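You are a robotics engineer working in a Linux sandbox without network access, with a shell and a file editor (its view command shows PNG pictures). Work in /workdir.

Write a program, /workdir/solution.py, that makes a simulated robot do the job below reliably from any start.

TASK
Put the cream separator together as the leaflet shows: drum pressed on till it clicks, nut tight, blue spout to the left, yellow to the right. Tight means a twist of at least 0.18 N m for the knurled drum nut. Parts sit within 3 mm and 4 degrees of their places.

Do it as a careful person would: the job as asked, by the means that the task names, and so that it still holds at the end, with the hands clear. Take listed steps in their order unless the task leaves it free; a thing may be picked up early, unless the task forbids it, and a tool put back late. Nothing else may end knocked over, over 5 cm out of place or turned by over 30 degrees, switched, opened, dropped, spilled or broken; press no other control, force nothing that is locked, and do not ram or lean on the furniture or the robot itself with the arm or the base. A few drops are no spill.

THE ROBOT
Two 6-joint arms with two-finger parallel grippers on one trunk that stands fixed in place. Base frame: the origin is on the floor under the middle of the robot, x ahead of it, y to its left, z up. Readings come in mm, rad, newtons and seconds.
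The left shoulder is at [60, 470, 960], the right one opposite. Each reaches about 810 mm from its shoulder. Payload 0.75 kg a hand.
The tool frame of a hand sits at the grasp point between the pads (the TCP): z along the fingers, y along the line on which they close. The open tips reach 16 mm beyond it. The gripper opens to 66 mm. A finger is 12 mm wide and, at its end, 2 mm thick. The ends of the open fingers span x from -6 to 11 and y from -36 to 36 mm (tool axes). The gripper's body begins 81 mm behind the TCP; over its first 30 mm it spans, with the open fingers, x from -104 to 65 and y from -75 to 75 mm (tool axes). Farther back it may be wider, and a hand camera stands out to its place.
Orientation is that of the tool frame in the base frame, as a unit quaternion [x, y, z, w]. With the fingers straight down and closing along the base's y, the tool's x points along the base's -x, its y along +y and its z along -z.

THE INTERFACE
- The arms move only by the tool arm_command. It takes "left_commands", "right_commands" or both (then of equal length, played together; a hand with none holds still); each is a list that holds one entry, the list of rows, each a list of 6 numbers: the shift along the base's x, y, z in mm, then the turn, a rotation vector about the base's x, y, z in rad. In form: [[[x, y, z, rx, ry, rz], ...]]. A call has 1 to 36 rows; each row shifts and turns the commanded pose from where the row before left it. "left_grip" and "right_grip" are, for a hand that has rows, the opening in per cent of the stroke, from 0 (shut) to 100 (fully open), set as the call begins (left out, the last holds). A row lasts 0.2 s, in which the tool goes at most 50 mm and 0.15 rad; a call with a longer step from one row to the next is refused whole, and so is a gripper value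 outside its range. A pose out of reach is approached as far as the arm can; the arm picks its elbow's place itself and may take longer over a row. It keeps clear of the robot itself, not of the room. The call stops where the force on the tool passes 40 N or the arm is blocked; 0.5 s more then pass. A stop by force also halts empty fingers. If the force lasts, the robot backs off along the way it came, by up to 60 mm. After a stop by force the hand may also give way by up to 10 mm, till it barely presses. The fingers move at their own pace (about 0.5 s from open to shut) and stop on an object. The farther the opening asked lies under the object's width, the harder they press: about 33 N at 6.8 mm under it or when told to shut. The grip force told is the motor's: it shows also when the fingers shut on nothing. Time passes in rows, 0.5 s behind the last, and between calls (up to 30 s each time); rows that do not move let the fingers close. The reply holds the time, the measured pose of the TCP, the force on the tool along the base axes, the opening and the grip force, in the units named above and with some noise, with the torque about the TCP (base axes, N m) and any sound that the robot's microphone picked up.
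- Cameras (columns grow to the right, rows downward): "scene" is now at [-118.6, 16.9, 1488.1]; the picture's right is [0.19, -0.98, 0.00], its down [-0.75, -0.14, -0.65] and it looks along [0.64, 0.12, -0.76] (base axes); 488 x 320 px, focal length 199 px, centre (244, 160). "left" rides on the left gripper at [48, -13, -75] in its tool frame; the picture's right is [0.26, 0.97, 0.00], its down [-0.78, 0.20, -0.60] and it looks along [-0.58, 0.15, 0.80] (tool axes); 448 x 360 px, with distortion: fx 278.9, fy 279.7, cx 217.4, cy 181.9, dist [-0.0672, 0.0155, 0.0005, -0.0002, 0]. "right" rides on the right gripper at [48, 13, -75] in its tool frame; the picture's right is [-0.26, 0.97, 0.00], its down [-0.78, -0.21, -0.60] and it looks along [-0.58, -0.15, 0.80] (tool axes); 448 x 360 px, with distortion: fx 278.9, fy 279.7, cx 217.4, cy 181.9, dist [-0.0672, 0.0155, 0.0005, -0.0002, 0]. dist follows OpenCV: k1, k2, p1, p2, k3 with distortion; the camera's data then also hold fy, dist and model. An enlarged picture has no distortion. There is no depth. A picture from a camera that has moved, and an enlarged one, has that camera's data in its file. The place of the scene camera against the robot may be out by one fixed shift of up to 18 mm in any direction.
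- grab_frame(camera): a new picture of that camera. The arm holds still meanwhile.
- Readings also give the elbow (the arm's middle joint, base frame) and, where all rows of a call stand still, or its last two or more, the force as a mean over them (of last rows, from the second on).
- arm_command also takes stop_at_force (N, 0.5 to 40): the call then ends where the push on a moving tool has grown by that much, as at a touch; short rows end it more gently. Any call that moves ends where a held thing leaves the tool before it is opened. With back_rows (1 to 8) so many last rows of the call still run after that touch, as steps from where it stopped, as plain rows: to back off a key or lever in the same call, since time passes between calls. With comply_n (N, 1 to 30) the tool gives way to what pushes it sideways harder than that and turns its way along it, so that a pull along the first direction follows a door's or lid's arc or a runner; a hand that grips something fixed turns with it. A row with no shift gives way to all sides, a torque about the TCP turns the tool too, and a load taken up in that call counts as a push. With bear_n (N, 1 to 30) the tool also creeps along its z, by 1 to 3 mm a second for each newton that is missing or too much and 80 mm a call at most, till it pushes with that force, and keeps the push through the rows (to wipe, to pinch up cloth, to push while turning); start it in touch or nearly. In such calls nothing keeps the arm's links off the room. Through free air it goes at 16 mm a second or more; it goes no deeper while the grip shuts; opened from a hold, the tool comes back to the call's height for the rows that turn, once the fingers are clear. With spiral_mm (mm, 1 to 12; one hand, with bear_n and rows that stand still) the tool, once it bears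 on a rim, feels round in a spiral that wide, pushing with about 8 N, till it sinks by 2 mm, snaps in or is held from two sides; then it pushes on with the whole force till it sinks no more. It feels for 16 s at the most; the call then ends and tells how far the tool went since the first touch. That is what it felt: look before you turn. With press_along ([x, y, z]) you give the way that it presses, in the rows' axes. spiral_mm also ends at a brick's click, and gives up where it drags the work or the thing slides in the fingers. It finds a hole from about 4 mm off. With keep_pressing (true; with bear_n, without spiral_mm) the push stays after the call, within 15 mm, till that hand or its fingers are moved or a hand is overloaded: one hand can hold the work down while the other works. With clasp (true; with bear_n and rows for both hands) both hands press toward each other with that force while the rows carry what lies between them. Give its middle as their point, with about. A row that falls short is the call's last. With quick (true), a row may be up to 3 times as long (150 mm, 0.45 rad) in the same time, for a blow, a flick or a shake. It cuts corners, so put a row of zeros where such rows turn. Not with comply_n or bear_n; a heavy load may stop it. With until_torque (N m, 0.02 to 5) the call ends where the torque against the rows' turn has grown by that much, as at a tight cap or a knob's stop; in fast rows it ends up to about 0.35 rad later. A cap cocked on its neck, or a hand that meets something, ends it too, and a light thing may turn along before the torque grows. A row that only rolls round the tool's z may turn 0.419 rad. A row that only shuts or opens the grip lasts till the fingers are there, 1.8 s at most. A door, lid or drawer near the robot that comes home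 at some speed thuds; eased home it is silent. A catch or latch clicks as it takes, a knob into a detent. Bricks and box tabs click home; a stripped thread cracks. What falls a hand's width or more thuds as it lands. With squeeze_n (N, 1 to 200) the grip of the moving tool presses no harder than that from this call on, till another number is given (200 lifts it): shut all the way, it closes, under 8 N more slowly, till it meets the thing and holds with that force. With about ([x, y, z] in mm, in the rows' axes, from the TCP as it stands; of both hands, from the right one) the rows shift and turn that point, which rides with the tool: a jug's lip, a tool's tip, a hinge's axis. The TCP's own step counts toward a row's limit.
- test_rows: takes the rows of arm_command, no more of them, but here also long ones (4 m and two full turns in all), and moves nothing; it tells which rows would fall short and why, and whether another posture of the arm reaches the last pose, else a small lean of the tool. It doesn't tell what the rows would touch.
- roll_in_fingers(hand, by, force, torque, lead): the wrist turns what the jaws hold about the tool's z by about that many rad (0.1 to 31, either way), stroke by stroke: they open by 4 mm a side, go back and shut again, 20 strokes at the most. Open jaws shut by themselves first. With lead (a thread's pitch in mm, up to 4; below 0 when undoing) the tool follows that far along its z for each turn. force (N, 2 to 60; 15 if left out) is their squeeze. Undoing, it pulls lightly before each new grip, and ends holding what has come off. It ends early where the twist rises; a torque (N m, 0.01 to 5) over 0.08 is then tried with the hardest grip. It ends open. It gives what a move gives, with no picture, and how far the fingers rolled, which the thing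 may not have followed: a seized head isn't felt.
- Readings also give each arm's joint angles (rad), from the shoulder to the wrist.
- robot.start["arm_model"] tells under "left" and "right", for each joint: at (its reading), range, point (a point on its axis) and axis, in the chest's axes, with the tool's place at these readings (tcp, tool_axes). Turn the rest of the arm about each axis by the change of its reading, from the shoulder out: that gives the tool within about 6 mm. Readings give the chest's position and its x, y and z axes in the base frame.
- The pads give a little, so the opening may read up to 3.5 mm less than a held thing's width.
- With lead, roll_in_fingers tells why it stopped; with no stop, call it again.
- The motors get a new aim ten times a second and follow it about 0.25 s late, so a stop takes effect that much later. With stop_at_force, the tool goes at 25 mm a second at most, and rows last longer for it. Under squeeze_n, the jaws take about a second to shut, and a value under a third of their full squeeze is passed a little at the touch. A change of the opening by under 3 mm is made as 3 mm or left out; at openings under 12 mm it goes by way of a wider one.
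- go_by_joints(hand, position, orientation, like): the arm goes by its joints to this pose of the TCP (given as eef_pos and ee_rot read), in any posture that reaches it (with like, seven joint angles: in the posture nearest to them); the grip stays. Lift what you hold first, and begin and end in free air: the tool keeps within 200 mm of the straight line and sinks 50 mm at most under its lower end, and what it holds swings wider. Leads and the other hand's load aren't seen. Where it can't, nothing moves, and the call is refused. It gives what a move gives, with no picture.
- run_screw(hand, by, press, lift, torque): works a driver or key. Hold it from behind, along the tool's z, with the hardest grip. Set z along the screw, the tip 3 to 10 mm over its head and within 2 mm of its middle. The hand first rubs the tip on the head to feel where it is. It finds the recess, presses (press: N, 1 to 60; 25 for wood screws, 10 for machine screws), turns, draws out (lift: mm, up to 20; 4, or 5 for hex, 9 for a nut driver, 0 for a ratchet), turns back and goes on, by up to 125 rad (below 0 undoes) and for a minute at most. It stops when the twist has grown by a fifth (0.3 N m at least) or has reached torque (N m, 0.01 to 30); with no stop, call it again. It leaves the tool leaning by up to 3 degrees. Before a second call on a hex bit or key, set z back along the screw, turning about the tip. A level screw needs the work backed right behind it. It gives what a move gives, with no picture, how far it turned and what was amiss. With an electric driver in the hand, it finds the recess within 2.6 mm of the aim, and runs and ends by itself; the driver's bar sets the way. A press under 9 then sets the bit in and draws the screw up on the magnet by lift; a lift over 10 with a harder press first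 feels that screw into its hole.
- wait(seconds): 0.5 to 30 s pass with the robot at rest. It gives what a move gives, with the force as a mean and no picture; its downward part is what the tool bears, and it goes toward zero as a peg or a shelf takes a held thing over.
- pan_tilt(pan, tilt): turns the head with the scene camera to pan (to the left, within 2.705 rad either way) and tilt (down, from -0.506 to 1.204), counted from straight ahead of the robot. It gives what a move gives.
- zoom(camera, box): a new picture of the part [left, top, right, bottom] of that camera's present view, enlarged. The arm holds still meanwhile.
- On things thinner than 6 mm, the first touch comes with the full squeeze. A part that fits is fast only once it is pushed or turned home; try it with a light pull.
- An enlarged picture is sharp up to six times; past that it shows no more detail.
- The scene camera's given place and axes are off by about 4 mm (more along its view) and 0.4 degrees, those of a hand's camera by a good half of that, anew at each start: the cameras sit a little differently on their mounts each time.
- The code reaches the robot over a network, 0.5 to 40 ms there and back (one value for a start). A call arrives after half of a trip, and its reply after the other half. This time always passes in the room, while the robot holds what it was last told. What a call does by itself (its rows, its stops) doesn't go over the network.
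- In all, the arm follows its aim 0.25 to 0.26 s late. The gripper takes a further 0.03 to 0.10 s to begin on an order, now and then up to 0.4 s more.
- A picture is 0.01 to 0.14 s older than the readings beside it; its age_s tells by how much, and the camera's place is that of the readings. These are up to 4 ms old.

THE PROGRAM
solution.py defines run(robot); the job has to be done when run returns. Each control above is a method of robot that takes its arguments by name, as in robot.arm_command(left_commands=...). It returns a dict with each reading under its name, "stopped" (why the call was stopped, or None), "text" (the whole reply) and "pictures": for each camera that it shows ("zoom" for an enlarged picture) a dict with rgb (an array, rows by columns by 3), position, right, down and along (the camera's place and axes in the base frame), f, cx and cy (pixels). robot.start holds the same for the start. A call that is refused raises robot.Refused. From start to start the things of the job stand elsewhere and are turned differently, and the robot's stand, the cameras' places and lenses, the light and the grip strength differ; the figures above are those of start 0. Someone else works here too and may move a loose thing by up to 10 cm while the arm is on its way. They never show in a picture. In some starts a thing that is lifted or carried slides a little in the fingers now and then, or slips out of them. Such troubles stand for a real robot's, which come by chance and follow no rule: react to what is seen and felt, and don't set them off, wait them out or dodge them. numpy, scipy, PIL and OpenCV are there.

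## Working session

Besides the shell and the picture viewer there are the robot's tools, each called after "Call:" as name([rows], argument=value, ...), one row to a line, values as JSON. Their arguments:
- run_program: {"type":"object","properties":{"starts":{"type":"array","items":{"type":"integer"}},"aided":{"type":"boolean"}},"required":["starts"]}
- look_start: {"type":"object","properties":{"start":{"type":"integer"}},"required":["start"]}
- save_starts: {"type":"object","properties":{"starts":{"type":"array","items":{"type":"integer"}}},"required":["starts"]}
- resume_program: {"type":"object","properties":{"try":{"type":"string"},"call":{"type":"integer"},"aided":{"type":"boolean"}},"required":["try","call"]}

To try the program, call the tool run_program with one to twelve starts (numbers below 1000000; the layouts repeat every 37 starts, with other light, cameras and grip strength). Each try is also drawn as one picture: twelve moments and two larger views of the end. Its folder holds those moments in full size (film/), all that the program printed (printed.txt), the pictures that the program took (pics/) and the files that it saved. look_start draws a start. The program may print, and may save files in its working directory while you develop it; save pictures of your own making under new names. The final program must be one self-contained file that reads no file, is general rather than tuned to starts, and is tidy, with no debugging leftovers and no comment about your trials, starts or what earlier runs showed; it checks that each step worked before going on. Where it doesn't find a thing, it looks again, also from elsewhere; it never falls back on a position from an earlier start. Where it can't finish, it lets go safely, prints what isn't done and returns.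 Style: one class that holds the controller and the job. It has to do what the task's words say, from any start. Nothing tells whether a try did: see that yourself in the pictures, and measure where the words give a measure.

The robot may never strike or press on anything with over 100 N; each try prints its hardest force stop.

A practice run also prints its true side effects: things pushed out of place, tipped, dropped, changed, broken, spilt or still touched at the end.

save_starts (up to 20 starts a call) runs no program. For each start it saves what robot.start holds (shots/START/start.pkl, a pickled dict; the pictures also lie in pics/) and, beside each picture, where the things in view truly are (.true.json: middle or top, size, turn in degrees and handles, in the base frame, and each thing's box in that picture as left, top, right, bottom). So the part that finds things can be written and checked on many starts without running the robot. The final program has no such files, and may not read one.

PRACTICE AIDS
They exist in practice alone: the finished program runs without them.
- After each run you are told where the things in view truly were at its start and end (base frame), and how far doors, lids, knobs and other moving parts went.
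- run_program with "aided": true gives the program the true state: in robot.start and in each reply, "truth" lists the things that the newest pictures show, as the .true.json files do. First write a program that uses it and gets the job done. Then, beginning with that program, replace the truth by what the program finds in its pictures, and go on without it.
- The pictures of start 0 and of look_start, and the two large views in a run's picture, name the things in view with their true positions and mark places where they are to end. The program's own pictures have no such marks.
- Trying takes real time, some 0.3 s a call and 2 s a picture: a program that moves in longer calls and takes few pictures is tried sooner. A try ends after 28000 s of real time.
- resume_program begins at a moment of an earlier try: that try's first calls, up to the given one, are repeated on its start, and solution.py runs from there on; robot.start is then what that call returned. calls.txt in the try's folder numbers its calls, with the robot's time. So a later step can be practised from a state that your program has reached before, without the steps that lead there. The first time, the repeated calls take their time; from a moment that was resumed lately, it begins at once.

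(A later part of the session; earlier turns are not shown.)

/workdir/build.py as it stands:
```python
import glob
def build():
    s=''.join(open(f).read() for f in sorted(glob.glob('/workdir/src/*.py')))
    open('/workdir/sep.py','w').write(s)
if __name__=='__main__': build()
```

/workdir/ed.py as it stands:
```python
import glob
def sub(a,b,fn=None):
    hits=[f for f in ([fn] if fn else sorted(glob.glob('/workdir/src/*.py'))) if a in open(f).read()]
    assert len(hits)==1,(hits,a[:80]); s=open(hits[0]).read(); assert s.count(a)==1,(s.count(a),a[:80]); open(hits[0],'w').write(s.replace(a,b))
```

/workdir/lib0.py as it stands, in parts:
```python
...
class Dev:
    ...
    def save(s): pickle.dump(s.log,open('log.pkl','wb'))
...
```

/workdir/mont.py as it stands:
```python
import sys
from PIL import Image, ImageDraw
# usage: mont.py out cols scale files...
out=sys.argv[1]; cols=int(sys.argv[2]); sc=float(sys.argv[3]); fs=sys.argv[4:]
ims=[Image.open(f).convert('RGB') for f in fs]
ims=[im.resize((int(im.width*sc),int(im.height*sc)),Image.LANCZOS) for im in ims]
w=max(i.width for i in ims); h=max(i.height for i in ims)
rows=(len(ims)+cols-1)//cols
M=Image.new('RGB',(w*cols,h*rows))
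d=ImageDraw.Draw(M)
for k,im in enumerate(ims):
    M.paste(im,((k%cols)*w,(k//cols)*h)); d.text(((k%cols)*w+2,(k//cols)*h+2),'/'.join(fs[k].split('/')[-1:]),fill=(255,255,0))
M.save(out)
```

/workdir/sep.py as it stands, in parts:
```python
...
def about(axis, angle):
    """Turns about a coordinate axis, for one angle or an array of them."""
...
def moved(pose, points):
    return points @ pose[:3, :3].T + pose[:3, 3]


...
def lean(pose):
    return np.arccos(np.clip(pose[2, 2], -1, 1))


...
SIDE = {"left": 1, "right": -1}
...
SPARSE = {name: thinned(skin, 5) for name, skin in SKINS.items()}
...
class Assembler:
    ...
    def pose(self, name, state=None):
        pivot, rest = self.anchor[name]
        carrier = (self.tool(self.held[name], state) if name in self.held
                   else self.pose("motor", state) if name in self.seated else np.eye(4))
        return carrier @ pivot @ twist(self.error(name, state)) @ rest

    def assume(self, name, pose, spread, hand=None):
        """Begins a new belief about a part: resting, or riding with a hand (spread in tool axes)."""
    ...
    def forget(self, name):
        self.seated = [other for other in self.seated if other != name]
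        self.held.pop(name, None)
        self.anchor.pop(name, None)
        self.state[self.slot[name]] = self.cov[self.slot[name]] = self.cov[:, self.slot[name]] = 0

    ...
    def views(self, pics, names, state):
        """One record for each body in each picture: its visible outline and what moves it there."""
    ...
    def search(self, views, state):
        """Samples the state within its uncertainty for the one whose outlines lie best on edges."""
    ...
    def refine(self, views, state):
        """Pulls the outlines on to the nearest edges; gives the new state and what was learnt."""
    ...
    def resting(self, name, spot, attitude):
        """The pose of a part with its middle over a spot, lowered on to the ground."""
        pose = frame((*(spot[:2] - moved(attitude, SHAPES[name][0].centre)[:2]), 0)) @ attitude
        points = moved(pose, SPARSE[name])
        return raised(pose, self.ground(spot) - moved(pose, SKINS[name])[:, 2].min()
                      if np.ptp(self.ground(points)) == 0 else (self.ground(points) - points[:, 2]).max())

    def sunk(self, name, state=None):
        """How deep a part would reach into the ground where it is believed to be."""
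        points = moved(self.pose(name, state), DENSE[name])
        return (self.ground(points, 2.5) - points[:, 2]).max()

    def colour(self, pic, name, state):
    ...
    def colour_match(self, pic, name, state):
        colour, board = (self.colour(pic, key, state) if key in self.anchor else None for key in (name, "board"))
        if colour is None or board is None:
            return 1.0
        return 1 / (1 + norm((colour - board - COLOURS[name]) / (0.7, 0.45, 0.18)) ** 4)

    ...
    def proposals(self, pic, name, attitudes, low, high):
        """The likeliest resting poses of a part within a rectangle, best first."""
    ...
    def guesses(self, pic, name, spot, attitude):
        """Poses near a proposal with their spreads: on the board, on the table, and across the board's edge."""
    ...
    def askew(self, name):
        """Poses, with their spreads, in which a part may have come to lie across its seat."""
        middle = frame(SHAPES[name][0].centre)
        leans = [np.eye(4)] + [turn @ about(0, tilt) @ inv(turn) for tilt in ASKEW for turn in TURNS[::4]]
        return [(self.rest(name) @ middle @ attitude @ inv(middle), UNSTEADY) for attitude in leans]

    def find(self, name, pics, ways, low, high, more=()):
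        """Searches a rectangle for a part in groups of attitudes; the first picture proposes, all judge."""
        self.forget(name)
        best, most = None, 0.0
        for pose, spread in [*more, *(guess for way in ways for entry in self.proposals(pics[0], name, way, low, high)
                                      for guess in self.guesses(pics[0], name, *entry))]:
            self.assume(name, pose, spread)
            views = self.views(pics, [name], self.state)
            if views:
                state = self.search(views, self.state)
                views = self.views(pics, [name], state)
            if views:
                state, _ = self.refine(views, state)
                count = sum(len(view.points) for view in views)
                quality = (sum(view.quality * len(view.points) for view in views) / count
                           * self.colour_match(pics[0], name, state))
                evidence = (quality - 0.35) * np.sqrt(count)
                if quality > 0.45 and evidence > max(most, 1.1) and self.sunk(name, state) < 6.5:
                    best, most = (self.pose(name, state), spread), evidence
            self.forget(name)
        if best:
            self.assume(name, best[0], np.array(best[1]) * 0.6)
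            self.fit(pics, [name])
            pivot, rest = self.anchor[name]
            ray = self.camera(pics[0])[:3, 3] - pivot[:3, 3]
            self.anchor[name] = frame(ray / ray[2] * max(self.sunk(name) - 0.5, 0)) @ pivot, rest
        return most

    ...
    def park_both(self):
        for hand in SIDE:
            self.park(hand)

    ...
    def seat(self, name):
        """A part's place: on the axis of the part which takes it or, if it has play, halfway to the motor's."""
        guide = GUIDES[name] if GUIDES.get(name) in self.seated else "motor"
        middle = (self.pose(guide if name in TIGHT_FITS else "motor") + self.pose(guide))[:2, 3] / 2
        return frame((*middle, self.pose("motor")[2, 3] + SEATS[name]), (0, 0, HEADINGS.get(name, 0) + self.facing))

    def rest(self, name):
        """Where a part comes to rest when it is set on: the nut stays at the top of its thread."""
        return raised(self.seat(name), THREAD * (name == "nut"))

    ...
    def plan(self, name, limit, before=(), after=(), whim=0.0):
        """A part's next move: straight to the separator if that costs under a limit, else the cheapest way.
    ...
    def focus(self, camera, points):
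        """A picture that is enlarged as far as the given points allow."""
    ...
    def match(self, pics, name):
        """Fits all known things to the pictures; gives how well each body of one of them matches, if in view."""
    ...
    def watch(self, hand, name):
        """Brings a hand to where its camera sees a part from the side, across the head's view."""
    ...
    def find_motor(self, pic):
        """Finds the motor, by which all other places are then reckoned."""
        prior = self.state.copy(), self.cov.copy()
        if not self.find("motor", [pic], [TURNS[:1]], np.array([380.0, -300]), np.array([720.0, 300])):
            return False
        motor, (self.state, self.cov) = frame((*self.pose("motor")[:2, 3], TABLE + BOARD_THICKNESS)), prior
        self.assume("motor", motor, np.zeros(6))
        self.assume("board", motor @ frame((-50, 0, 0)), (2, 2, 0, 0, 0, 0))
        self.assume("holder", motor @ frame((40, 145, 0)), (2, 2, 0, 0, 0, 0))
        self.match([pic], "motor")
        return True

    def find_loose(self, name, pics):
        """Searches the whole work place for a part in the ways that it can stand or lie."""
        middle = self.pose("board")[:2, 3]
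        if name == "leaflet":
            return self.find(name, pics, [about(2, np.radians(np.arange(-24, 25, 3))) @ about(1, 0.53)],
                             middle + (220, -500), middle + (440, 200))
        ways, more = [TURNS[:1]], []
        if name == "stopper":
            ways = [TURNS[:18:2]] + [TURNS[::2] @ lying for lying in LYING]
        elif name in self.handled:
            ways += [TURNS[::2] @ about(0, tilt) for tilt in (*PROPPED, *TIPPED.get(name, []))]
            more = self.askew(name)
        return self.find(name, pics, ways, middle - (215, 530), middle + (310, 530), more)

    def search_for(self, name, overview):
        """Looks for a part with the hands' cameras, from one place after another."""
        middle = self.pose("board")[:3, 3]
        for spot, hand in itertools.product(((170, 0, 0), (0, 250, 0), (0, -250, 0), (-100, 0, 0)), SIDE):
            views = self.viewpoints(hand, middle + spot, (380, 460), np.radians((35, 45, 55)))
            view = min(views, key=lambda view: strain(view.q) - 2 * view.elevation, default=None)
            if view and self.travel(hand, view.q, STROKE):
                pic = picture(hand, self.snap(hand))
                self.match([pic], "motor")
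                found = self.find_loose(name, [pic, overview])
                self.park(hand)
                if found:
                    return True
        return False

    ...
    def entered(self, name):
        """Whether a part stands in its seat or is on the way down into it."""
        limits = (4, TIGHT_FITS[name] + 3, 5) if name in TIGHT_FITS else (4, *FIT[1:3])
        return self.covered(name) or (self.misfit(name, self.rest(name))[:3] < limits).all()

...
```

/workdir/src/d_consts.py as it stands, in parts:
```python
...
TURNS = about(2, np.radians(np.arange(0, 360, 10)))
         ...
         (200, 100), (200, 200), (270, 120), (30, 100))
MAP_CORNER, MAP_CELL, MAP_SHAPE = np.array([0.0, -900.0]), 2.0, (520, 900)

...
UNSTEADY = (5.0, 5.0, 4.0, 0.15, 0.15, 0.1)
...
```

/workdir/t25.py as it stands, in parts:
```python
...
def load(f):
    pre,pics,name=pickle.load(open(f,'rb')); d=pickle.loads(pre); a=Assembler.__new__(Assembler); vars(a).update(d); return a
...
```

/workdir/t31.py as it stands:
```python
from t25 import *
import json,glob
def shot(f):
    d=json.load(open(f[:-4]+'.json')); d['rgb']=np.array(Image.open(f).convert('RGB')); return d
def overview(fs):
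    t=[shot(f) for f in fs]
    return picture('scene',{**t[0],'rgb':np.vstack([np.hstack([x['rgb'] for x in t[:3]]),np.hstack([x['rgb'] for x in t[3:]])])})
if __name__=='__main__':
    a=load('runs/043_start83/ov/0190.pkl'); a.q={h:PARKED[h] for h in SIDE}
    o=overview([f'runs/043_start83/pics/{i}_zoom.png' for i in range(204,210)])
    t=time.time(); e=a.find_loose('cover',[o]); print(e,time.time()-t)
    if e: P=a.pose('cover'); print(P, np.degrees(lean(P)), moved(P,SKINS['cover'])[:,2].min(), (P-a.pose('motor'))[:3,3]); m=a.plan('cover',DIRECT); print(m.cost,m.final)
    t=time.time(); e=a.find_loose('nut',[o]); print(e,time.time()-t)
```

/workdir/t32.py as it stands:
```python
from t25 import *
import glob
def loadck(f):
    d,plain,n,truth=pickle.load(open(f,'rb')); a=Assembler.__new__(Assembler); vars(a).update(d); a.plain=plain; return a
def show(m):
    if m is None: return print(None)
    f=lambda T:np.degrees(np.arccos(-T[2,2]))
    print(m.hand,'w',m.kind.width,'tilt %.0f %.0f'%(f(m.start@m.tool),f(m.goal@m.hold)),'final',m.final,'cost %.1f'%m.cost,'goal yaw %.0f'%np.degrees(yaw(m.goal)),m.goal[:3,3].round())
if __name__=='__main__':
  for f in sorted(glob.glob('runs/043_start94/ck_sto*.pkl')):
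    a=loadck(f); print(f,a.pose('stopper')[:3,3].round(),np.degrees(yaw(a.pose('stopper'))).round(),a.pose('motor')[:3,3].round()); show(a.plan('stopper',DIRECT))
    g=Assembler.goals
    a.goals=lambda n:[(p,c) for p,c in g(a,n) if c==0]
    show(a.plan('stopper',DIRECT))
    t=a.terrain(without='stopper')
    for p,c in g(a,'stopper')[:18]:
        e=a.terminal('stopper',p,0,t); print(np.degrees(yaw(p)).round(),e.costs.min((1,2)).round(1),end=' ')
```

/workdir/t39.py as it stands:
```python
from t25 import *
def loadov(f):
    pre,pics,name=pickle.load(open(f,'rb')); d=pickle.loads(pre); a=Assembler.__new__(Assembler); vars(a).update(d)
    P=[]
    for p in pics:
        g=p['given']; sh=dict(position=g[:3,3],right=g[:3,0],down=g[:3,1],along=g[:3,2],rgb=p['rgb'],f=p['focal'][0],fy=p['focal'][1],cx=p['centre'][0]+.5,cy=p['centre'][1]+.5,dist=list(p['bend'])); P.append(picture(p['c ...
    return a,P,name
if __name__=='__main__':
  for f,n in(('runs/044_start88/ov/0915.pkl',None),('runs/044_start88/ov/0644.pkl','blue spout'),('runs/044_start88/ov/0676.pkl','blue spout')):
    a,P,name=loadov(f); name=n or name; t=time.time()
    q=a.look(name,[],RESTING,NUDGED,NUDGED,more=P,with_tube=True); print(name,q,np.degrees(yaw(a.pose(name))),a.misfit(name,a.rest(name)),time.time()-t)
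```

```bash
cd /workdir && grep -h " find " runs/04[134]*/log.txt | grep -v spout | awk '$4+0>0{print $4,$3,$(NF-3),$(NF-2),$(NF-1),$NF}' | sort -n | head -8; cat > t40.py <<'EOF'
from t31 import *
a=load('runs/044_start99/ov/0321.pkl')
o=overview([f'runs/044_start99/pics/{i}_zoom.png' for i in range(315,321)])
t=time.time(); a.forget('nut'); e=a.find_loose('nut',[o]); print(e,time.time()-t)
if e:
    P=a.pose('nut'); print(np.degrees(lean(P)),P[:3,2], moved(P,SHAPES['nut'][0].centre)-a.pose('motor')[:3,3]); t=time.time(); m=a.plan('nut',DIRECT); print(time.time()-t)
    from t32 import show; show(m); print(a.entered('nut'))
EOF
OMP_NUM_THREADS=1 python t40.py; python mont.py v/a.png 3 0.8 runs/044_start99/ov/0310_scene.jpg runs/044_start99/ov/0310_right.jpg runs/044_start99/ov/0321_scene.jpg
```

```text
1.0 float 283.7 -389.9 -314.4] tt28
1.2 stopper err[-31.4 0.7 13.5] tt93
1.4 nut -0.5 0. ] tt0
1.7 stopper 4.2 1.3 -2.6] tt93
1.8 nut -0.6 -0. ] tt0
1.9 nut -0.4 -0. ] tt0
2.2 nut -0.3 -0. ] tt0
2.2 stopper err[-0.6 0.2 0.1] tt0Traceback (most recent call last):
  File "/workdir/t40.py", line 3, in <module>
    o=overview([f'runs/044_start99/pics/{i}_zoom.png' for i in range(315,321)])
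  File "/workdir/t31.py", line 6, in overview
    t=[shot(f) for f in fs]
       ~~~~^^^
  File "/workdir/t31.py", line 4, in shot
    d=json.load(open(f[:-4]+'.json')); d['rgb']=np.array(Image.open(f).convert('RGB')); return d
                ~~~~^^^^^^^^^^^^^^^^
FileNotFoundError: [Errno 2] No such file or directory: 'runs/044_start99/pics/316_zoom.json'
```

View /workdir/v/a.png

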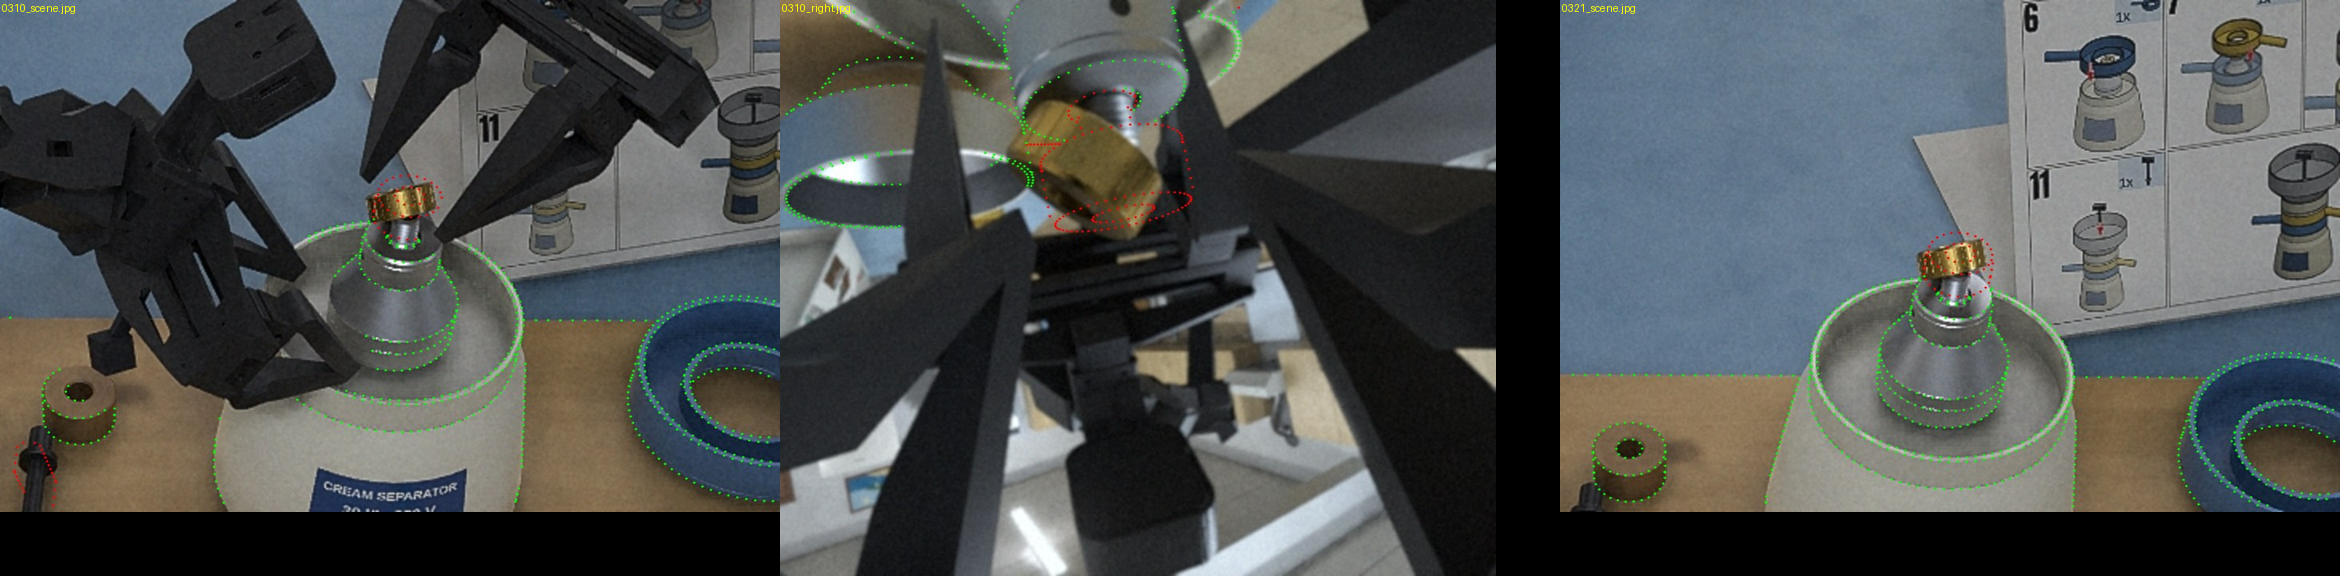

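```bash
cd /workdir && ls runs/044_start99/pics | grep png | tr '\n' ' ' | cut -c1-1500; cat > t40.py <<'EOF'
from t39 import *
from t32 import show
for f in ('0321','0342','0310'):
    a,P,_=loadov(f'runs/044_start99/ov/{f}.pkl')
    t=time.time(); a.forget('nut'); e=a.find_loose('nut',P[::-1] if f=='0310' else P); print(e,time.time()-t)
    if e:
        Q=a.pose('nut'); print(np.degrees(lean(Q)),Q[:3,2], moved(Q,SHAPES['nut'][0].centre)-a.pose('motor')[:3,3]); t=time.time(); a.q={h:PARKED[h] for h in SIDE}; m=a.plan('nut',DIRECT); print(time.time()-t)
        show(m); print(a.entered('nut'))
EOF
OMP_NUM_THREADS=1 python t40.py
```

```text
000_left.png 000_right.png 000_scene.png 005_scene.png 006_zoom.png 007_zoom.png 008_zoom.png 009_zoom.png 010_zoom.png 011_zoom.png 014_left.png 016_left.png 019_left.png 023_right.png 026_right.png 028_right.png 031_zoom.png 032_zoom.png 033_zoom.png 034_zoom.png 035_zoom.png 036_zoom.png 042_left.png 043_zoom.png 044_zoom.png 045_zoom.png 046_zoom.png 047_zoom.png 048_zoom.png 055_zoom.png 057_zoom.png 059_zoom.png 066_zoom.png 074_zoom.png 075_zoom.png 076_zoom.png 077_zoom.png 078_zoom.png 080_zoom.png 081_zoom.png 082_zoom.png 083_zoom.png 084_zoom.png 100_zoom.png 101_zoom.png 102_zoom.png 103_zoom.png 105_zoom.png 106_zoom.png 107_zoom.png 108_zoom.png 109_zoom.png 110_zoom.png 111_zoom.png 117_zoom.png 119_zoom.png 122_zoom.png 131_zoom.png 137_zoom.png 138_zoom.png 139_zoom.png 140_zoom.png 141_zoom.png 144_zoom.png 145_zoom.png 146_zoom.png 147_zoom.png 148_zoom.png 150_zoom.png 151_zoom.png 152_zoom.png 153_zoom.png 154_zoom.png 157_zoom.png 158_zoom.png 159_zoom.png 160_zoom.png 161_zoom.png 165_zoom.png 166_zoom.png 167_zoom.png 168_zoom.png 169_zoom.png 170_zoom.png 171_zoom.png 172_zoom.png 173_zoom.png 174_zoom.png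 175_zoom.png 181_zoom.png 183_zoom.png 185_zoom.png 192_zoom.png 197_zoom.png 198_zoom.png 199_zoom.png 200_zoom.png 201_zoom.png 203_zoom.png 204_zoom.png 205_zoom.png 206_zoom.png 207_zoom.png 209_zoom.png 210_zoom.png 211_zoom.png 212_zoom.png 213_zoom.png 218_zoom.png 219_zoom.png 220_zoom.png 221_zoom.png 222_zoom.png 223_zoom.png 224_zoom.png
0.0 3.1133458614349365
0.0 3.0842692852020264
3.839159922778294 4.429739236831665
43.63223670039157 [0.65 0.23 0.72] [  6.61   1.95 176.31]
0.07536005973815918
right w 28.8 tilt 18 52 final True cost 2.2 goal yaw -80 [ 512. -133.  931.]
False
```

```bash
cd /workdir && cat > e48.py <<'EOF'
from ed import sub
sub('''    def find(self, name, pics, ways, low, high, more=()):
        """Searches a rectangle for a part in groups of attitudes; the first picture proposes, all judge."""
        self.forget(name)
        best, most = None, 0.0
        for pose, spread in [*more, *(guess for way in ways for entry in self.proposals(pics[0], name, way, low, high)
                                      for guess in self.guesses(pics[0], name, *entry))]:
''','''    def candidates(self, pic, name, ways, low, high):
        """Poses, with their spreads, in which a picture may show a part: in a rectangle, by groups of attitudes."""
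        self.forget(name)
        return [guess for way in ways for proposal in self.proposals(pic, name, way, low, high)
                for guess in self.guesses(pic, name, *proposal)]

    def find(self, name, pics, candidates):
        """Takes the candidate pose for a part that the pictures bear out best, if any; gives the evidence."""
        self.forget(name)
        best, most = None, 0.0
        for pose, spread in candidates:
''')
sub('''        if not self.find("motor", [pic], [TURNS[:1]], np.array([380.0, -300]), np.array([720.0, 300])):
''','''        if not self.find("motor", [pic], self.candidates(pic, "motor", [TURNS[:1]], *MOTOR_ZONE)):
''')
sub('''        middle = self.pose("board")[:2, 3]
        if name == "leaflet":
            return self.find(name, pics, [about(2, np.radians(np.arange(-24, 25, 3))) @ about(1, 0.53)],
                             middle + (220, -500), middle + (440, 200))
        ways, more = [TURNS[:1]], []
        if name == "stopper":''','''        ways, zone, more = [TURNS[:1]], PARTS_ZONE, []
        if name == "leaflet":
            ways, zone = [about(2, np.radians(np.arange(-24, 25, 3))) @ about(1, 0.53)], LEAFLET_ZONE
        elif name == "stopper":''')
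sub('''        return self.find(name, pics, ways, middle - (215, 530), middle + (310, 530), more)
''','''        return self.find(name, pics, self.candidates(pics[0], name, ways, *(self.pose("board")[:2, 3] + zone)) + more)

    def search_seat(self, name):
        """Looks from three sides whether a part has come to lie across its seat."""
        self.assume(name, self.rest(name), UNSTEADY)
        for hand in SIDE:
            self.watch(hand, name)
        self.forget(name)
        pics = [self.focus(camera, moved(self.rest(name), 2 * SPARSE[name])) for camera in (*SIDE, "scene")]
        self.match(pics, "motor")
        return self.find(name, pics, self.askew(name))
''')
sub('''        middle = self.pose("board")[:3, 3]
        for spot, hand in''','''        if name in self.handled and name != "stopper" and self.search_seat(name):
            return True
        self.park_both()
        middle = self.pose("board")[:3, 3]
        for spot, hand in''')
sub('''MAP_CORNER, MAP_CELL''','''# Where things are looked for: the motor in the base frame, the others from the board's middle.
MOTOR_ZONE = np.array([(380.0, -300), (720, 300)])
PARTS_ZONE = np.array([(-215.0, -530), (310, 530)])
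LEAFLET_ZONE = np.array([(220.0, -500), (440, 200)])
MAP_CORNER, MAP_CELL''','/workdir/src/d_consts.py')
EOF
PYTHONPATH=. python e48.py && python build.py && sed -n 1,45p runs/044_start99/log.txt | cut -c1-190; grep -h "find stopper" runs/04*_start{1,17,25,62,99,54,75,91,38}/log.txt 2>/dev/null | cut -c1-150
```

```text
  1 drive l 1 miss [-0.7 -0.1 -2.9|0.3 0.2 -0.0] F [2 0 4] w66.0 
  2 drive r 1 miss [-0.0 1.9 -1.1|-0.3 -0.1 0.0] F [3 0 2] w66.0 
 10 find motor 8.7 1s (0.0 0.0 0.0 tilt 0.0 -0.0) err[ 0.  -0.   0.2] tt0
 0010 match motor q0.85 S:mot85/261 (0.0 0.0 0.0 tilt 0.0 0.0) err[0.  0.  0.2] tt0
 10 find leaflet 4.7 3s (191.0 -276.9 -6.9 tilt 29.6 6.4 yaw 12.9) 
 10 find bowl 8.6 2s (13.9 298.1 -0.1 tilt 0.1 0.0) err[-1.1  0.1 -0.1] tt0
 10 find yellow spout 8.5 6s (-153.1 -260.8 0.0 tilt 0.1 0.1 yaw -19.7) err[-0.2 -0.8  0.2] tt0
 10 find blue spout 8.6 4s (38.9 -200.0 -0.0 tilt 0.1 0.0 yaw 0.1) err[-1.  -0.2  0. ] tt0
 10 find chamber 9.1 2s (-145.5 172.2 0.0 tilt 0.1 -0.0) err[-0.5  0.2  0.1] tt0
 10 find drum 3.9 3s (-164.9 49.9 0.0 tilt 0.0 -0.0) err[ 0.1 -0.1  0.5] tt0
 10 find cover 3.0 2s (-164.8 -123.5 -0.0 tilt -0.0 -0.0) err[ 0.2 -0.5  0. ] tt0
 10 find cone 3.1 2s (-164.8 -37.2 -0.1 tilt 0.0 -0.0) err[ 0.2 -0.2 -0.1] tt0
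 10 find float 2.4 3s (-193.7 296.7 -0.0 tilt 0.0 -0.0) err[0.3 0.7 0.5] tt0
 10 find nut 2.4 2s (-75.4 -125.5 -0.0 tilt 0.0 -0.0) err[-0.4 -0.5 -0. ] tt0
 10 find stopper 1.2 48s (-112.0 174.3 4.3 tilt 68.7 -6.2 yaw 164.0) err[-31.4   0.7  13.5] tt93
  11 drive l 3 miss [0.9 -0.8 -0.3|0.0 -0.3 0.2] F [0 1 0] w66.0 
 0012 match motor q0.67 L:mot67/235,dru27,con19,nut22,sto31,sto41 (0.0 0.0 0.0 tilt 0.0 0.0) err[0.  0.  0.2] tt0
  13 drive l 3 miss [0.4 1.5 -1.9|0.4 0.3 0.0] F [-2 10 -2] w66.0 
 0014 match motor q0.67 L:mot67/168,sto21,sto12 (0.0 0.0 0.0 tilt 0.0 0.0) err[0.  0.  0.2] tt0
  15 drive l 3 miss [1.6 1.8 -1.4|0.2 -0.5 0.4] F [ 5 -5  0] w66.0 
 0016 match motor q0.66 L:mot66/186,boa46,sto11,sto0 (0.0 0.0 0.0 tilt 0.0 0.0) err[0.  0.  0.2] tt0
  17 drive l 3 miss [-0.1 -1.1 -0.8|0.1 0.4 -0.2] F [3 1 3] w66.0 
  18 drive r 3 miss [0.1 -2.6 -1.4|-0.3 0.1 -0.3] F [-4 -4 -1] w66.0 
 0019 match motor q0.67 R:mot67/233,cov16 (0.0 0.0 0.0 tilt 0.0 0.0) err[0.  0.  0.2] tt0
  20 drive r 3 miss [1.6 -0.9 0.7|-0.1 -0.0 0.1] F [5 3 1] w66.0 
 0021 match motor q0.61 R:mot61/168 (0.0 0.0 0.0 tilt 0.0 0.0) err[0.  0.  0.2] tt0
  22 drive r 3 miss [0.1 -0.4 -2.4|-0.2 0.5 0.1] F [-2 -6 -1] w66.0 
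 0023 match motor q0.66 R:mot66/185,sto11 (0.0 0.0 0.0 tilt 0.0 0.0) err[0.  0.  0.2] tt0
  24 drive r 3 miss [0.4 -0.5 0.4|0.1 0.0 0.0] F [3 0 3] w66.0 
PLAN stopper None
PLAN stopper left w12 tilt 11->80 final False cost 20.6 2.9s
CHECKPOINT sto30 call 31
  32 grip l 36 -> 36.0 f0.1
  33 drive l 6 miss [-0.3 -1.3 1.9|-0.2 0.2 0.0] F [ 1 -2  2] w36.0 
 0034 match stopper q0.59/0.29 L:sto59/25,sto29/49 (-110.7 174.5 3.1 tilt 68.3 -5.8 yaw 166.5) err[-30.3   1.3  12.6] tt93
 0034b match stopper q0.37/0.35 L:sto37/29,sto35/50 (-110.5 174.4 2.8 tilt 68.5 -6.1 yaw 166.3) err[-30.    0.8  12.1] tt93
 0034bb match stopper q0.85/0.35 L:sto85/32,sto35/45 (-103.9 173.4 -14.1 tilt 69.6 -4.1 yaw 156.5) err[-23.1   1.7  -5.3] tt93
 34 APPROACH False
TRANSFER stopper False 
TRUE stopper [-32.  168.  -43.1] yaw -94.0 tilt 93 foot [-4. 21.] motor [515.0, -125.0, 820.0] -90.0
PLAN drum right w14 tilt 7->8 final True cost 0.0 0.1s
CHECKPOINT dru40 call 41
  42 drive l 6 miss [0.1 0.1 -1.0|0.2 -0.1 -0.1] F [3 0 3] w36.0 
  43 grip r 34 -> 34.1 f0.1
  44 drive r 3 miss [-0.0 -0.1 0.6|-0.0 0.1 -0.2] F [-3 -6  0] w34.1 
 10 find stopper 1.2 48s (-112.0 174.3 4.3 tilt 68.7 -6.2 yaw 164.0) err[-31.4   0.7  13.5] tt93
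 10 find stopper 3.0 40s (29.2 127.8 6.2 tilt -52.9 -35.4 yaw 40.5) err[ 0.6  0.6 -1. ] tt80
 10 find stopper 2.7 29s (139.3 178.4 2.8 tilt 67.5 22.2 yaw 112.3) err[-1.6  0.1 -0.9] tt93
```

```bash
cd /workdir && grep -n "stopper" runs/044_start99/log.txt | sed -n '8,30p' | cut -c1-170; cat > t41.py <<'EOF'
from t31 import *
o=overview([f'runs/044_start99/pics/{i:03d}_zoom.png' for i in range(6,12)])
Image.fromarray(o.rgb).save('v/o.png'); print(o.rgb.shape)
EOF
python t41.py; python - <<'EOF'
from PIL import Image
im=Image.open('/workdir/v/o.png'); im.crop((380,180,780,480)).resize((1200,900),Image.BICUBIC).save('/workdir/v/a.png')
EOF
```

```text
40:TRUE stopper [-32.  168.  -43.1] yaw -94.0 tilt 93 foot [-4. 21.] motor [515.0, -125.0, 820.0] -90.0
(640, 1464, 3)
```

View /workdir/v/a.png

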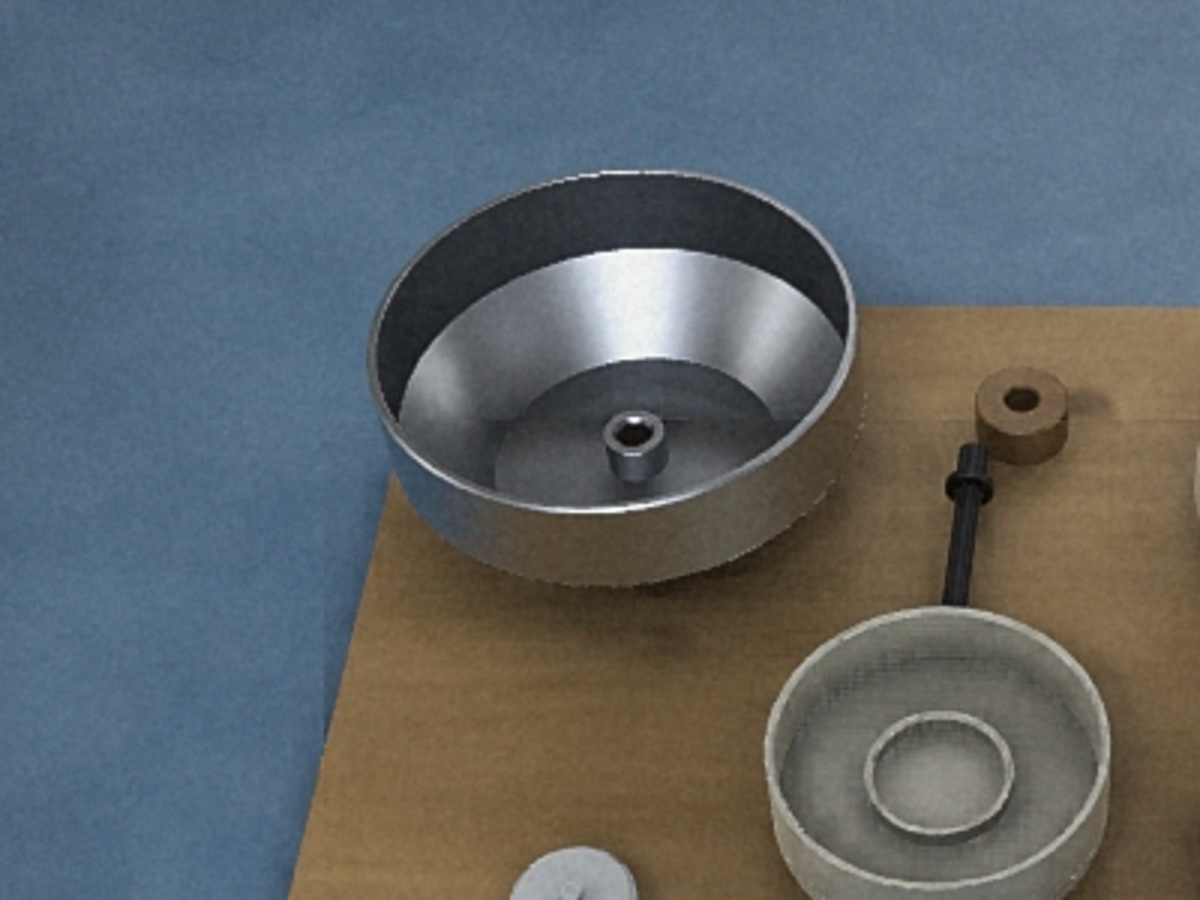

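```bash
cd /workdir && cat > t41.py <<'EOF'
from t31 import *
o=overview([f'runs/044_start99/pics/{i:03d}_zoom.png' for i in range(6,12)])
a=load('runs/044_start99/ov/0012.pkl'); a.q={h:PARKED[h] for h in SIDE}
P=a.pose('stopper'); M=a.pose('motor')[:3,3]
def rep(e):
    Q=a.pose('stopper'); print('%.2f'%e,moved(Q,np.array([[0,0,0],[0,0,52.]]))-M,Q[:3,2],Q[:3,0])
rep(0)
t=time.time(); C=a.candidates(o,'stopper',[TURNS[::2]@l for l in LYING],*(a.pose('board')[:2,3]+PARTS_ZONE)); print(time.time()-t)
for p,s in C:
    e=a.find('stopper',[o],[(p,s)]); print(moved(p,np.array([0,0,52.]))-M,p[:3,2],end=' -> ')
    rep(e) if e else print()
h=np.arctan2(P[1,2],P[0,2])
for flip in (0,PI):
  for l in LYING:
    for sh in range(-45,46,15):
        att=about(2,h+flip+PI/2)@l; spot=moved(P,np.array([0,0,52.+sh])); spot[2]=0
        p=a.resting('stopper',spot,att); e=a.find('stopper',[o],[(p,UNSTEADY)])
        if e: print(flip,sh,end=' '); rep(e)
EOF
OMP_NUM_THREADS=1 python t41.py
```

```text
0.00 [[-111.96  174.26    4.34]
 [ -63.52  168.67   22.42]] [ 0.93 -0.11  0.35] [-0.34  0.1   0.94]
5.998171329498291
[-33.33 169.26   8.88] [-0.98  0.17 -0.06] -> 
[-268.13 -478.53    0.88] [ 0.   -1.   -0.06] -> 
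[-268.13 -510.53    0.88] [ 0.   -1.   -0.06] -> 
[-252.7  -393.66    8.81] [ 0.86  0.5  -0.06] -> 
[-217.19 -350.59    8.81] [ 0.34 -0.94 -0.06] -> 
[-268.13 -417.36    0.88] [ 0.    1.   -0.06] -> 
[ 26.82 158.28   8.88] [ 0.98 -0.17 -0.06] -> 
[-268.13 -243.1     0.88] [ 0.   -1.   -0.06] -> 
[-216.13 -337.93    8.81] [ 0.    1.   -0.06] -> 
[-223.07 -362.45    7.91] [-0.34  0.94 -0.06] -> 
[-33.24 169.24  15.85] [-0.97  0.17  0.16] -> 
[-60.52 170.29  15.85] [ 0.97 -0.17  0.16] -> 
[-268.13 -506.44    7.85] [ 0.   -0.99  0.16] -> 
[-13.99 161.24  15.85] [-0.97  0.17  0.16] -> 
[-216.13 -354.03   15.85] [0.   0.99 0.16] -> 
[-228.13 -330.03    7.85] [0.   0.99 0.16] -> 
[-72.52 157.24  15.85] [0.97 0.17 0.16] -> 
[-271.03 -493.97    7.85] [-0.34  0.93  0.16] -> 
[-85.24 401.15  15.85] [-0.97 -0.17  0.16] -> 
[ 14.01 157.24  15.85] [-0.97  0.17  0.16] -> 
```

```bash
cd /workdir && cat > t42.py <<'EOF'
from t31 import *
o=overview([f'runs/044_start99/pics/{i:03d}_zoom.png' for i in range(6,12)])
a=load('runs/044_start99/ov/0012.pkl'); a.q={h:PARKED[h] for h in SIDE}
M=a.pose('motor')[:3,3]; ims=[]
for h in (170,176,183):
  for k,l in enumerate(LYING):
    p=a.resting('stopper',np.r_[M[:2]+(-33,169),0],about(2,np.radians(h+90))@l); a.assume('stopper',p,UNSTEADY)
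    v=a.views([o],['stopper'],a.state); s=a.search(v,a.state); v=a.views([o],['stopper'],s); s,_=a.refine(v,s)
    Q=a.pose('stopper',s); print(h,k,p[:3,2],[(round(x.quality,2),len(x.points)) for x in v],a.colour_match(o,'stopper',s),a.sunk('stopper',s),moved(Q,np.array([0,0,52.]))-M,Q[:3,2])
    st=a.state; a.state=s; ims.append(cv2.resize(ov(a,o,v)[300:440,640:760],None,fx=3,fy=3)); a.state=st
Image.fromarray(np.hstack(ims)).save('v/a.png')
EOF
OMP_NUM_THREADS=1 python t42.py
```

```text
170 0 [-0.98  0.17 -0.06] [(np.float64(0.73), 42)] 0.693446502424025 -1.6290739217565715 [-34.68 167.71  12.01] [-1.    0.07  0.01]
170 1 [-0.97  0.17  0.16] [(np.float64(0.73), 38), (np.float64(0.1), 10)] 0.8364628309698687 5.5414949912133125 [-37.43 167.52  15.65] [-1.    0.06  0.03]
176 0 [-1.    0.07 -0.06] [(np.float64(0.72), 43)] 0.689087823749575 -1.6469417773739679 [-34.7  167.72  12.03] [-1.    0.07  0.01]
176 1 [-0.98  0.07  0.16] [(np.float64(0.69), 34), (np.float64(0.08), 13)] 0.8381428712517878 5.806109237963369 [-37.4  167.52  15.5 ] [-1.    0.06  0.03]
183 0 [-1.   -0.05 -0.06] [(np.float64(0.7), 44)] 0.7097940757339386 -1.6080748407268857 [-34.7  167.72  12.09] [-1.    0.07  0.01]
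183 1 [-0.99 -0.05  0.16] [(np.float64(0.59), 37), (np.float64(0.35), 15)] 0.6954955121256409 1.6644400306951184 [-32.95 166.88  19.88] [-0.95  0.04  0.32]
```

View /workdir/v/a.png

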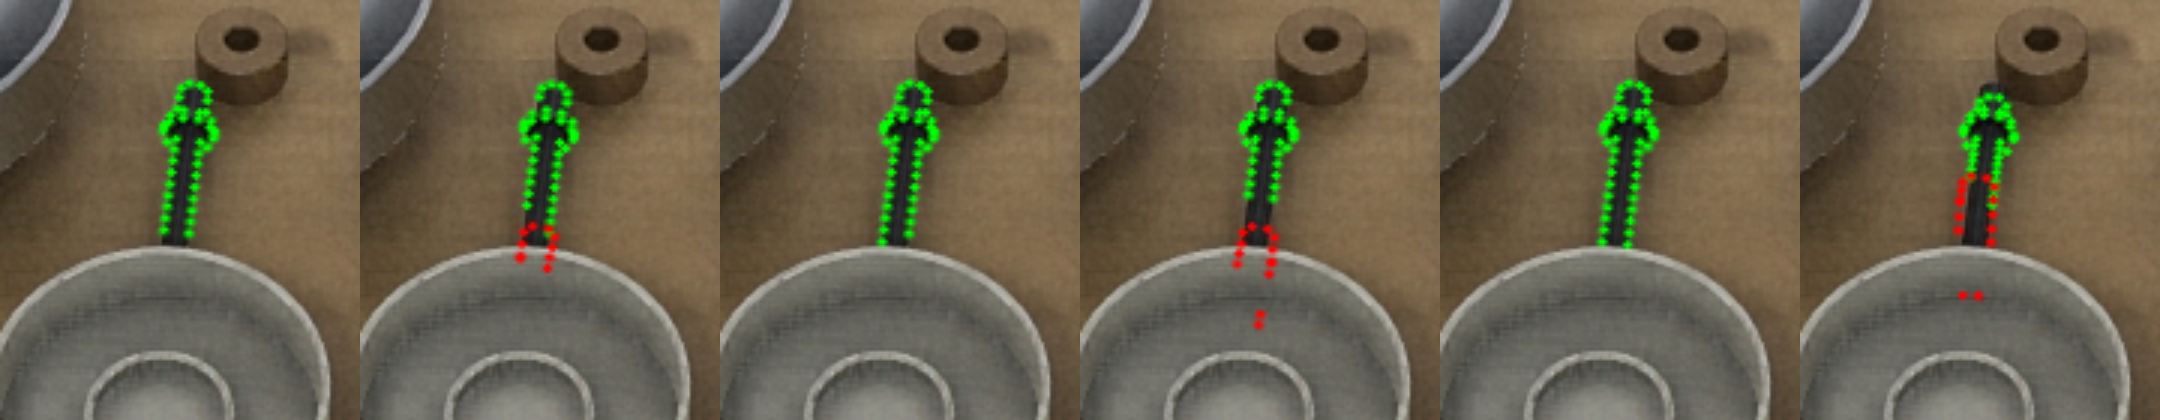

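```bash
cd /workdir && cat > t43.py <<'EOF'
from t31 import *
import collections
R=collections.defaultdict(list)
for d in sorted(glob.glob('runs/04[0134]_start*')):
    fs=[f'{d}/pics/{i:03d}_zoom.png' for i in range(6,12)]
    if not all(map(os.path.exists,fs)) or not os.path.exists(d+'/ov/0012.pkl'): continue
    o=overview(fs); a=load(d+'/ov/0012.pkl'); a.q={h:PARKED[h] for h in SIDE}
    b=a.colour(o,'board',a.state)
    for n in COLOURS:
        if n in a.anchor:
            c=a.colour(o,n,a.state)
            if c is not None: R[n].append(np.r_[c-b,a.colour_match(o,n,a.state)])
for n,v in R.items():
    v=np.array(v); print(n,len(v),COLOURS[n],'med',np.median(v,0),'min',v.min(0),'max',v.max(0))
print(np.array(R['stopper']))
EOF
OMP_NUM_THREADS=1 python t43.py
```

```text
motor 40 (0.32, -0.42, -0.05) med [ 0.34 -0.43 -0.06  1.  ] min [ 0.26 -0.46 -0.07  1.  ] max [ 0.38 -0.38 -0.04  1.  ]
drum 40 (-0.24, -0.46, -0.06) med [-0.25 -0.45 -0.07  1.  ] min [-0.36 -0.59 -0.08  0.99] max [-0.14 -0.4  -0.05  1.  ]
cone 40 (-0.48, -0.55, 0.31) med [-0.52 -0.5   0.31  1.  ] min [-0.59 -0.64  0.28  0.99] max [-0.35 -0.45  0.34  1.  ]
cover 40 (-0.2, -0.4, -0.06) med [-0.2  -0.32 -0.05  1.  ] min [-0.3  -0.52 -0.07  0.98] max [ 0.06 -0.24 -0.04  1.  ]
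nut 40 (-0.22, 0.41, 0.13) med [-0.16  0.4   0.14  1.  ] min [-0.64  0.27  0.1   0.74] max [0.12 0.58 0.18 1.  ]
blue spout 40 (-0.33, -1.11, -0.07) med [-0.3  -1.11 -0.08  1.  ] min [-0.4  -1.17 -0.08  1.  ] max [-0.25 -1.03 -0.07  1.  ]
yellow spout 40 (-0.24, 0.41, 0.24) med [-0.22  0.41  0.24  1.  ] min [-0.32  0.35  0.21  1.  ] max [-0.1   0.46  0.26  1.  ]
chamber 40 (0.23, -0.41, -0.04) med [ 0.24 -0.42 -0.04  1.  ] min [ 0.13 -0.46 -0.05  1.  ] max [ 0.33 -0.36 -0.03  1.  ]
float 40 (0.44, -0.5, -0.07) med [ 0.44 -0.52 -0.07  1.  ] min [ 0.31 -0.59 -0.08  1.  ] max [ 0.51 -0.47 -0.06  1.  ]
bowl 40 (-0.12, -0.55, -0.07) med [-0.05 -0.53 -0.07  1.  ] min [-0.16 -0.61 -0.08  1.  ] max [ 0.03 -0.47 -0.06  1.  ]
stopper 40 (-0.7, -0.6, -0.07) med [-0.67 -0.63 -0.07  0.99] min [-0.79 -0.77 -0.09  0.8 ] max [-0.35 -0.32 -0.04  1.  ]
leaflet 40 (0.2, -0.5, -0.06) med [ 0.39 -0.53 -0.07  0.99] min [ 0.28 -0.57 -0.07  0.98] max [ 0.45 -0.49 -0.05  1.  ]
[[-0.63 -0.74 -0.08  0.99]
 [-0.7  -0.69 -0.07  1.  ]
 [-0.67 -0.41 -0.07  0.97]
 [-0.67 -0.43 -0.07  0.98]
 [-0.72 -0.51 -0.08  1.  ]
 [-0.54 -0.5  -0.07  0.99]
 [-0.68 -0.4  -0.07  0.96]
 [-0.49 -0.7  -0.08  0.98]
 [-0.69 -0.65 -0.09  1.  ]
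 [-0.63 -0.76 -0.07  0.98]
 [-0.64 -0.7  -0.07  1.  ]
 [-0.5  -0.66 -0.07  0.99]
 [-0.75 -0.35 -0.06  0.91]
 [-0.55 -0.77 -0.07  0.97]
 [-0.69 -0.71 -0.08  1.  ]
 [-0.57 -0.63 -0.07  1.  ]
 [-0.72 -0.36 -0.07  0.93]
 [-0.64 -0.74 -0.08  0.99]
 [-0.61 -0.7  -0.08  1.  ]
 [-0.78 -0.63 -0.08  1.  ]
 [-0.36 -0.62 -0.07  0.95]
 [-0.69 -0.72 -0.07  0.99]
 [-0.69 -0.32 -0.05  0.86]
 [-0.63 -0.68 -0.08  1.  ]
 [-0.6  -0.56 -0.07  1.  ]
 [-0.7  -0.51 -0.07  1.  ]
 [-0.79 -0.47 -0.07  0.99]
 [-0.65 -0.73 -0.08  0.99]
 [-0.69 -0.74 -0.08  0.99]
 [-0.35 -0.73 -0.07  0.9 ]
 [-0.72 -0.5  -0.07  1.  ]
 [-0.78 -0.5  -0.08  1.  ]
 [-0.77 -0.45 -0.07  0.99]
 [-0.53 -0.74 -0.08  0.98]
 [-0.64 -0.55 -0.07  1.  ]
 [-0.73 -0.7  -0.08  1.  ]
 [-0.72 -0.6  -0.07  1.  ]
 [-0.62 -0.65 -0.08  1.  ]
 [-0.79 -0.49 -0.08  0.99]
 [-0.5  -0.32 -0.04  0.8 ]]
```

```bash
cd /workdir && sed -i "s/a.colour_match(o,'stopper',s),/a.colour_match(o,'stopper',s),a.colour(o,'stopper',s)-a.colour(o,'board',s),/" t42.py && OMP_NUM_THREADS=1 python t42.py | cut -c1-170; grep -h -E "match stopper q[0-9.]+/[0-9.]+ [LR]:" runs/04[134]*/log.txt | awk '{print $4}' | tr '\n' ' '
```

```text
170 0 [-0.98  0.17 -0.06] [(np.float64(0.73), 42)] 0.693446502424025 [-0.77 -0.24 -0.05] -1.6290739217565715 [-34.68 167.71  12.01] [-1.    0.07  0.01]
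170 1 [-0.97  0.17  0.16] [(np.float64(0.73), 38), (np.float64(0.1), 10)] 0.8364628309698687 [-0.55 -0.32 -0.05] 5.5414949912133125 [-37.43 167.52  15.65] [-1.    0.06  0
176 0 [-1.    0.07 -0.06] [(np.float64(0.72), 43)] 0.689087823749575 [-0.77 -0.24 -0.05] -1.6469417773739679 [-34.7  167.72  12.03] [-1.    0.07  0.01]
176 1 [-0.98  0.07  0.16] [(np.float64(0.69), 34), (np.float64(0.08), 13)] 0.8381428712517878 [-0.57 -0.32 -0.05] 5.806109237963369 [-37.4  167.52  15.5 ] [-1.    0.06  0
183 0 [-1.   -0.05 -0.06] [(np.float64(0.7), 44)] 0.7097940757339386 [-0.75 -0.25 -0.05] -1.6080748407268857 [-34.7  167.72  12.09] [-1.    0.07  0.01]
183 1 [-0.99 -0.05  0.16] [(np.float64(0.59), 37), (np.float64(0.35), 15)] 0.6954955121256409 [-0.61 -0.24 -0.05] 1.6644400306951184 [-32.95 166.88  19.88] [-0.95  0.04  
q0.80/0.70 q0.78/0.72 q0.79/0.74 q0.83/0.82 q0.97/0.66 q0.98/0.63 q0.95/0.55 q0.95/0.59 q0.87/0.82 q0.93/0.83 q0.97/0.60 q0.99/0.67 q0.84/0.53 q0.97/0.56 q0.99/0.45 q0.95/0.68 q0.96/0.50 q0.92/0.67 q0.96/0.64 q0.96/0.64 q0.91/0.80 q0.93/0.51 q0.97/0.50 q0.43/0.03 q0.99/0.59 q1.00/0.51 q0.91/0.67 q0.99/0.61 q0.98/0.83 q0.47/0.05 q0.96/0.69 q0.95/0.75 q0.93/0.79 q0.92/0.81 q0.85/0.62 q0.87/0.79 q0.86/0.81 q0.85/0.68 q0.70/0.65 q0.79/0.66 q0.76/0.63 q0.88/0.78 q0.92/0.68 q0.94/0.48 q0.88/0.74 q0.94/0.80 q0.94/0.79 q0.93/0.55 q0.96/0.75 q0.94/0.83 q0.95/0.85 q0.93/0.87 q0.47/0.16 q0.93/0.34 q0.99/0.06 q0.99/0.16 q0.96/0.73 q0.93/0.81 q0.93/0.87 q0.92/0.54 q0.86/0.65 q0.91/0.51 q0.95/0.65 q0.97/0.80 q0.97/0.87 q0.78/0.81 q0.87/0.69 q0.83/0.67 q0.94/0.88 q0.99/0.79 q0.99/0.84 q0.99/0.81 q0.97/0.82 q0.97/0.75 q0.93/0.54 q0.98/0.51 q0.99/0.72 q0.99/0.79 q0.99/0.71 q0.99/0.77 q0.99/0.83 q0.99/0.85 q0.93/0.68 q0.96/0.55 q0.99/0.58 q0.97/0.74 q0.98/0.90 q0.98/0.82 q0.96/0.80 q0.90/0.84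 q0.93/0.87 q0.98/0.85 q0.98/0.82 q1.00/0.70 q0.99/0.73 q0.98/0.74 q0.94/0.71 q0.99/0.56 q0.95/0.74 q0.83/0.68 q0.75/0.66 q0.72/0.63 q0.99/0.57 q0.99/0.77 q0.99/0.72 q0.98/0.57 q0.60/0.65 q0.57/0.66 q0.56/0.65 q0.87/0.80 q0.96/0.84 q0.97/0.87 q0.93/0.76 q0.93/0.51 q0.73/0.90 q0.86/0.55 q0.81/0.81 q0.73/0.54 q0.75/0.63 q0.90/0.77 q0.88/0.82 q0.87/0.82 q0.99/0.80 q0.99/0.82 q0.99/0.82 q1.00/0.86 q0.88/0.76 q0.91/0.79 q0.94/0.81 q0.98/0.88 q0.96/0.49 q0.97/0.57 q0.96/0.71 q0.97/0.74 q0.96/0.55 q0.82/0.56 q0.73/0.70 q0.86/0.77 q0.98/0.76 q1.00/0.69 q0.99/0.78 q0.96/0.81 q0.98/0.85 q0.99/0.83 q0.99/0.55 q0.82/0.46 q0.99/0.49 q0.99/0.60 q0.99/0.51 q0.99/0.81 q1.00/0.80 q0.99/0.75 q0.99/0.82 q0.99/0.88 q0.99/0.84 q1.00/0.85 q1.00/0.77 q1.00/0.87 q0.99/0.74 q0.99/0.82 q0.99/0.82 q1.00/0.88 q1.00/0.75 q0.93/0.66 q0.94/0.76 q0.92/0.75 q0.90/0.79 q0.92/0.80 q0.91/0.80 q1.00/0.84 q0.80/0.70 q0.72/0.75 q0.65/0.87 q0.76/0.70 q0.80/0.74 q0.80/0.69 q0.97/0.80 q0.91/0.54 q0.94/0.51 q0.90/0.50 q0.89/0.51 q0.93/0.46 q0.97/0.66 q0.96/0.65 q0.99/0.76 q0.99/0.58 q0.87/0.75 q0.88/0.50 q0.98/0.59 q0.95/0.65 q0.91/0.74 q0.97/0.72 q0.95/0.66 q0.86/0.71 q0.87/0.62 q0.59/0.29 q0.37/0.35 q0.85/0.35 
```

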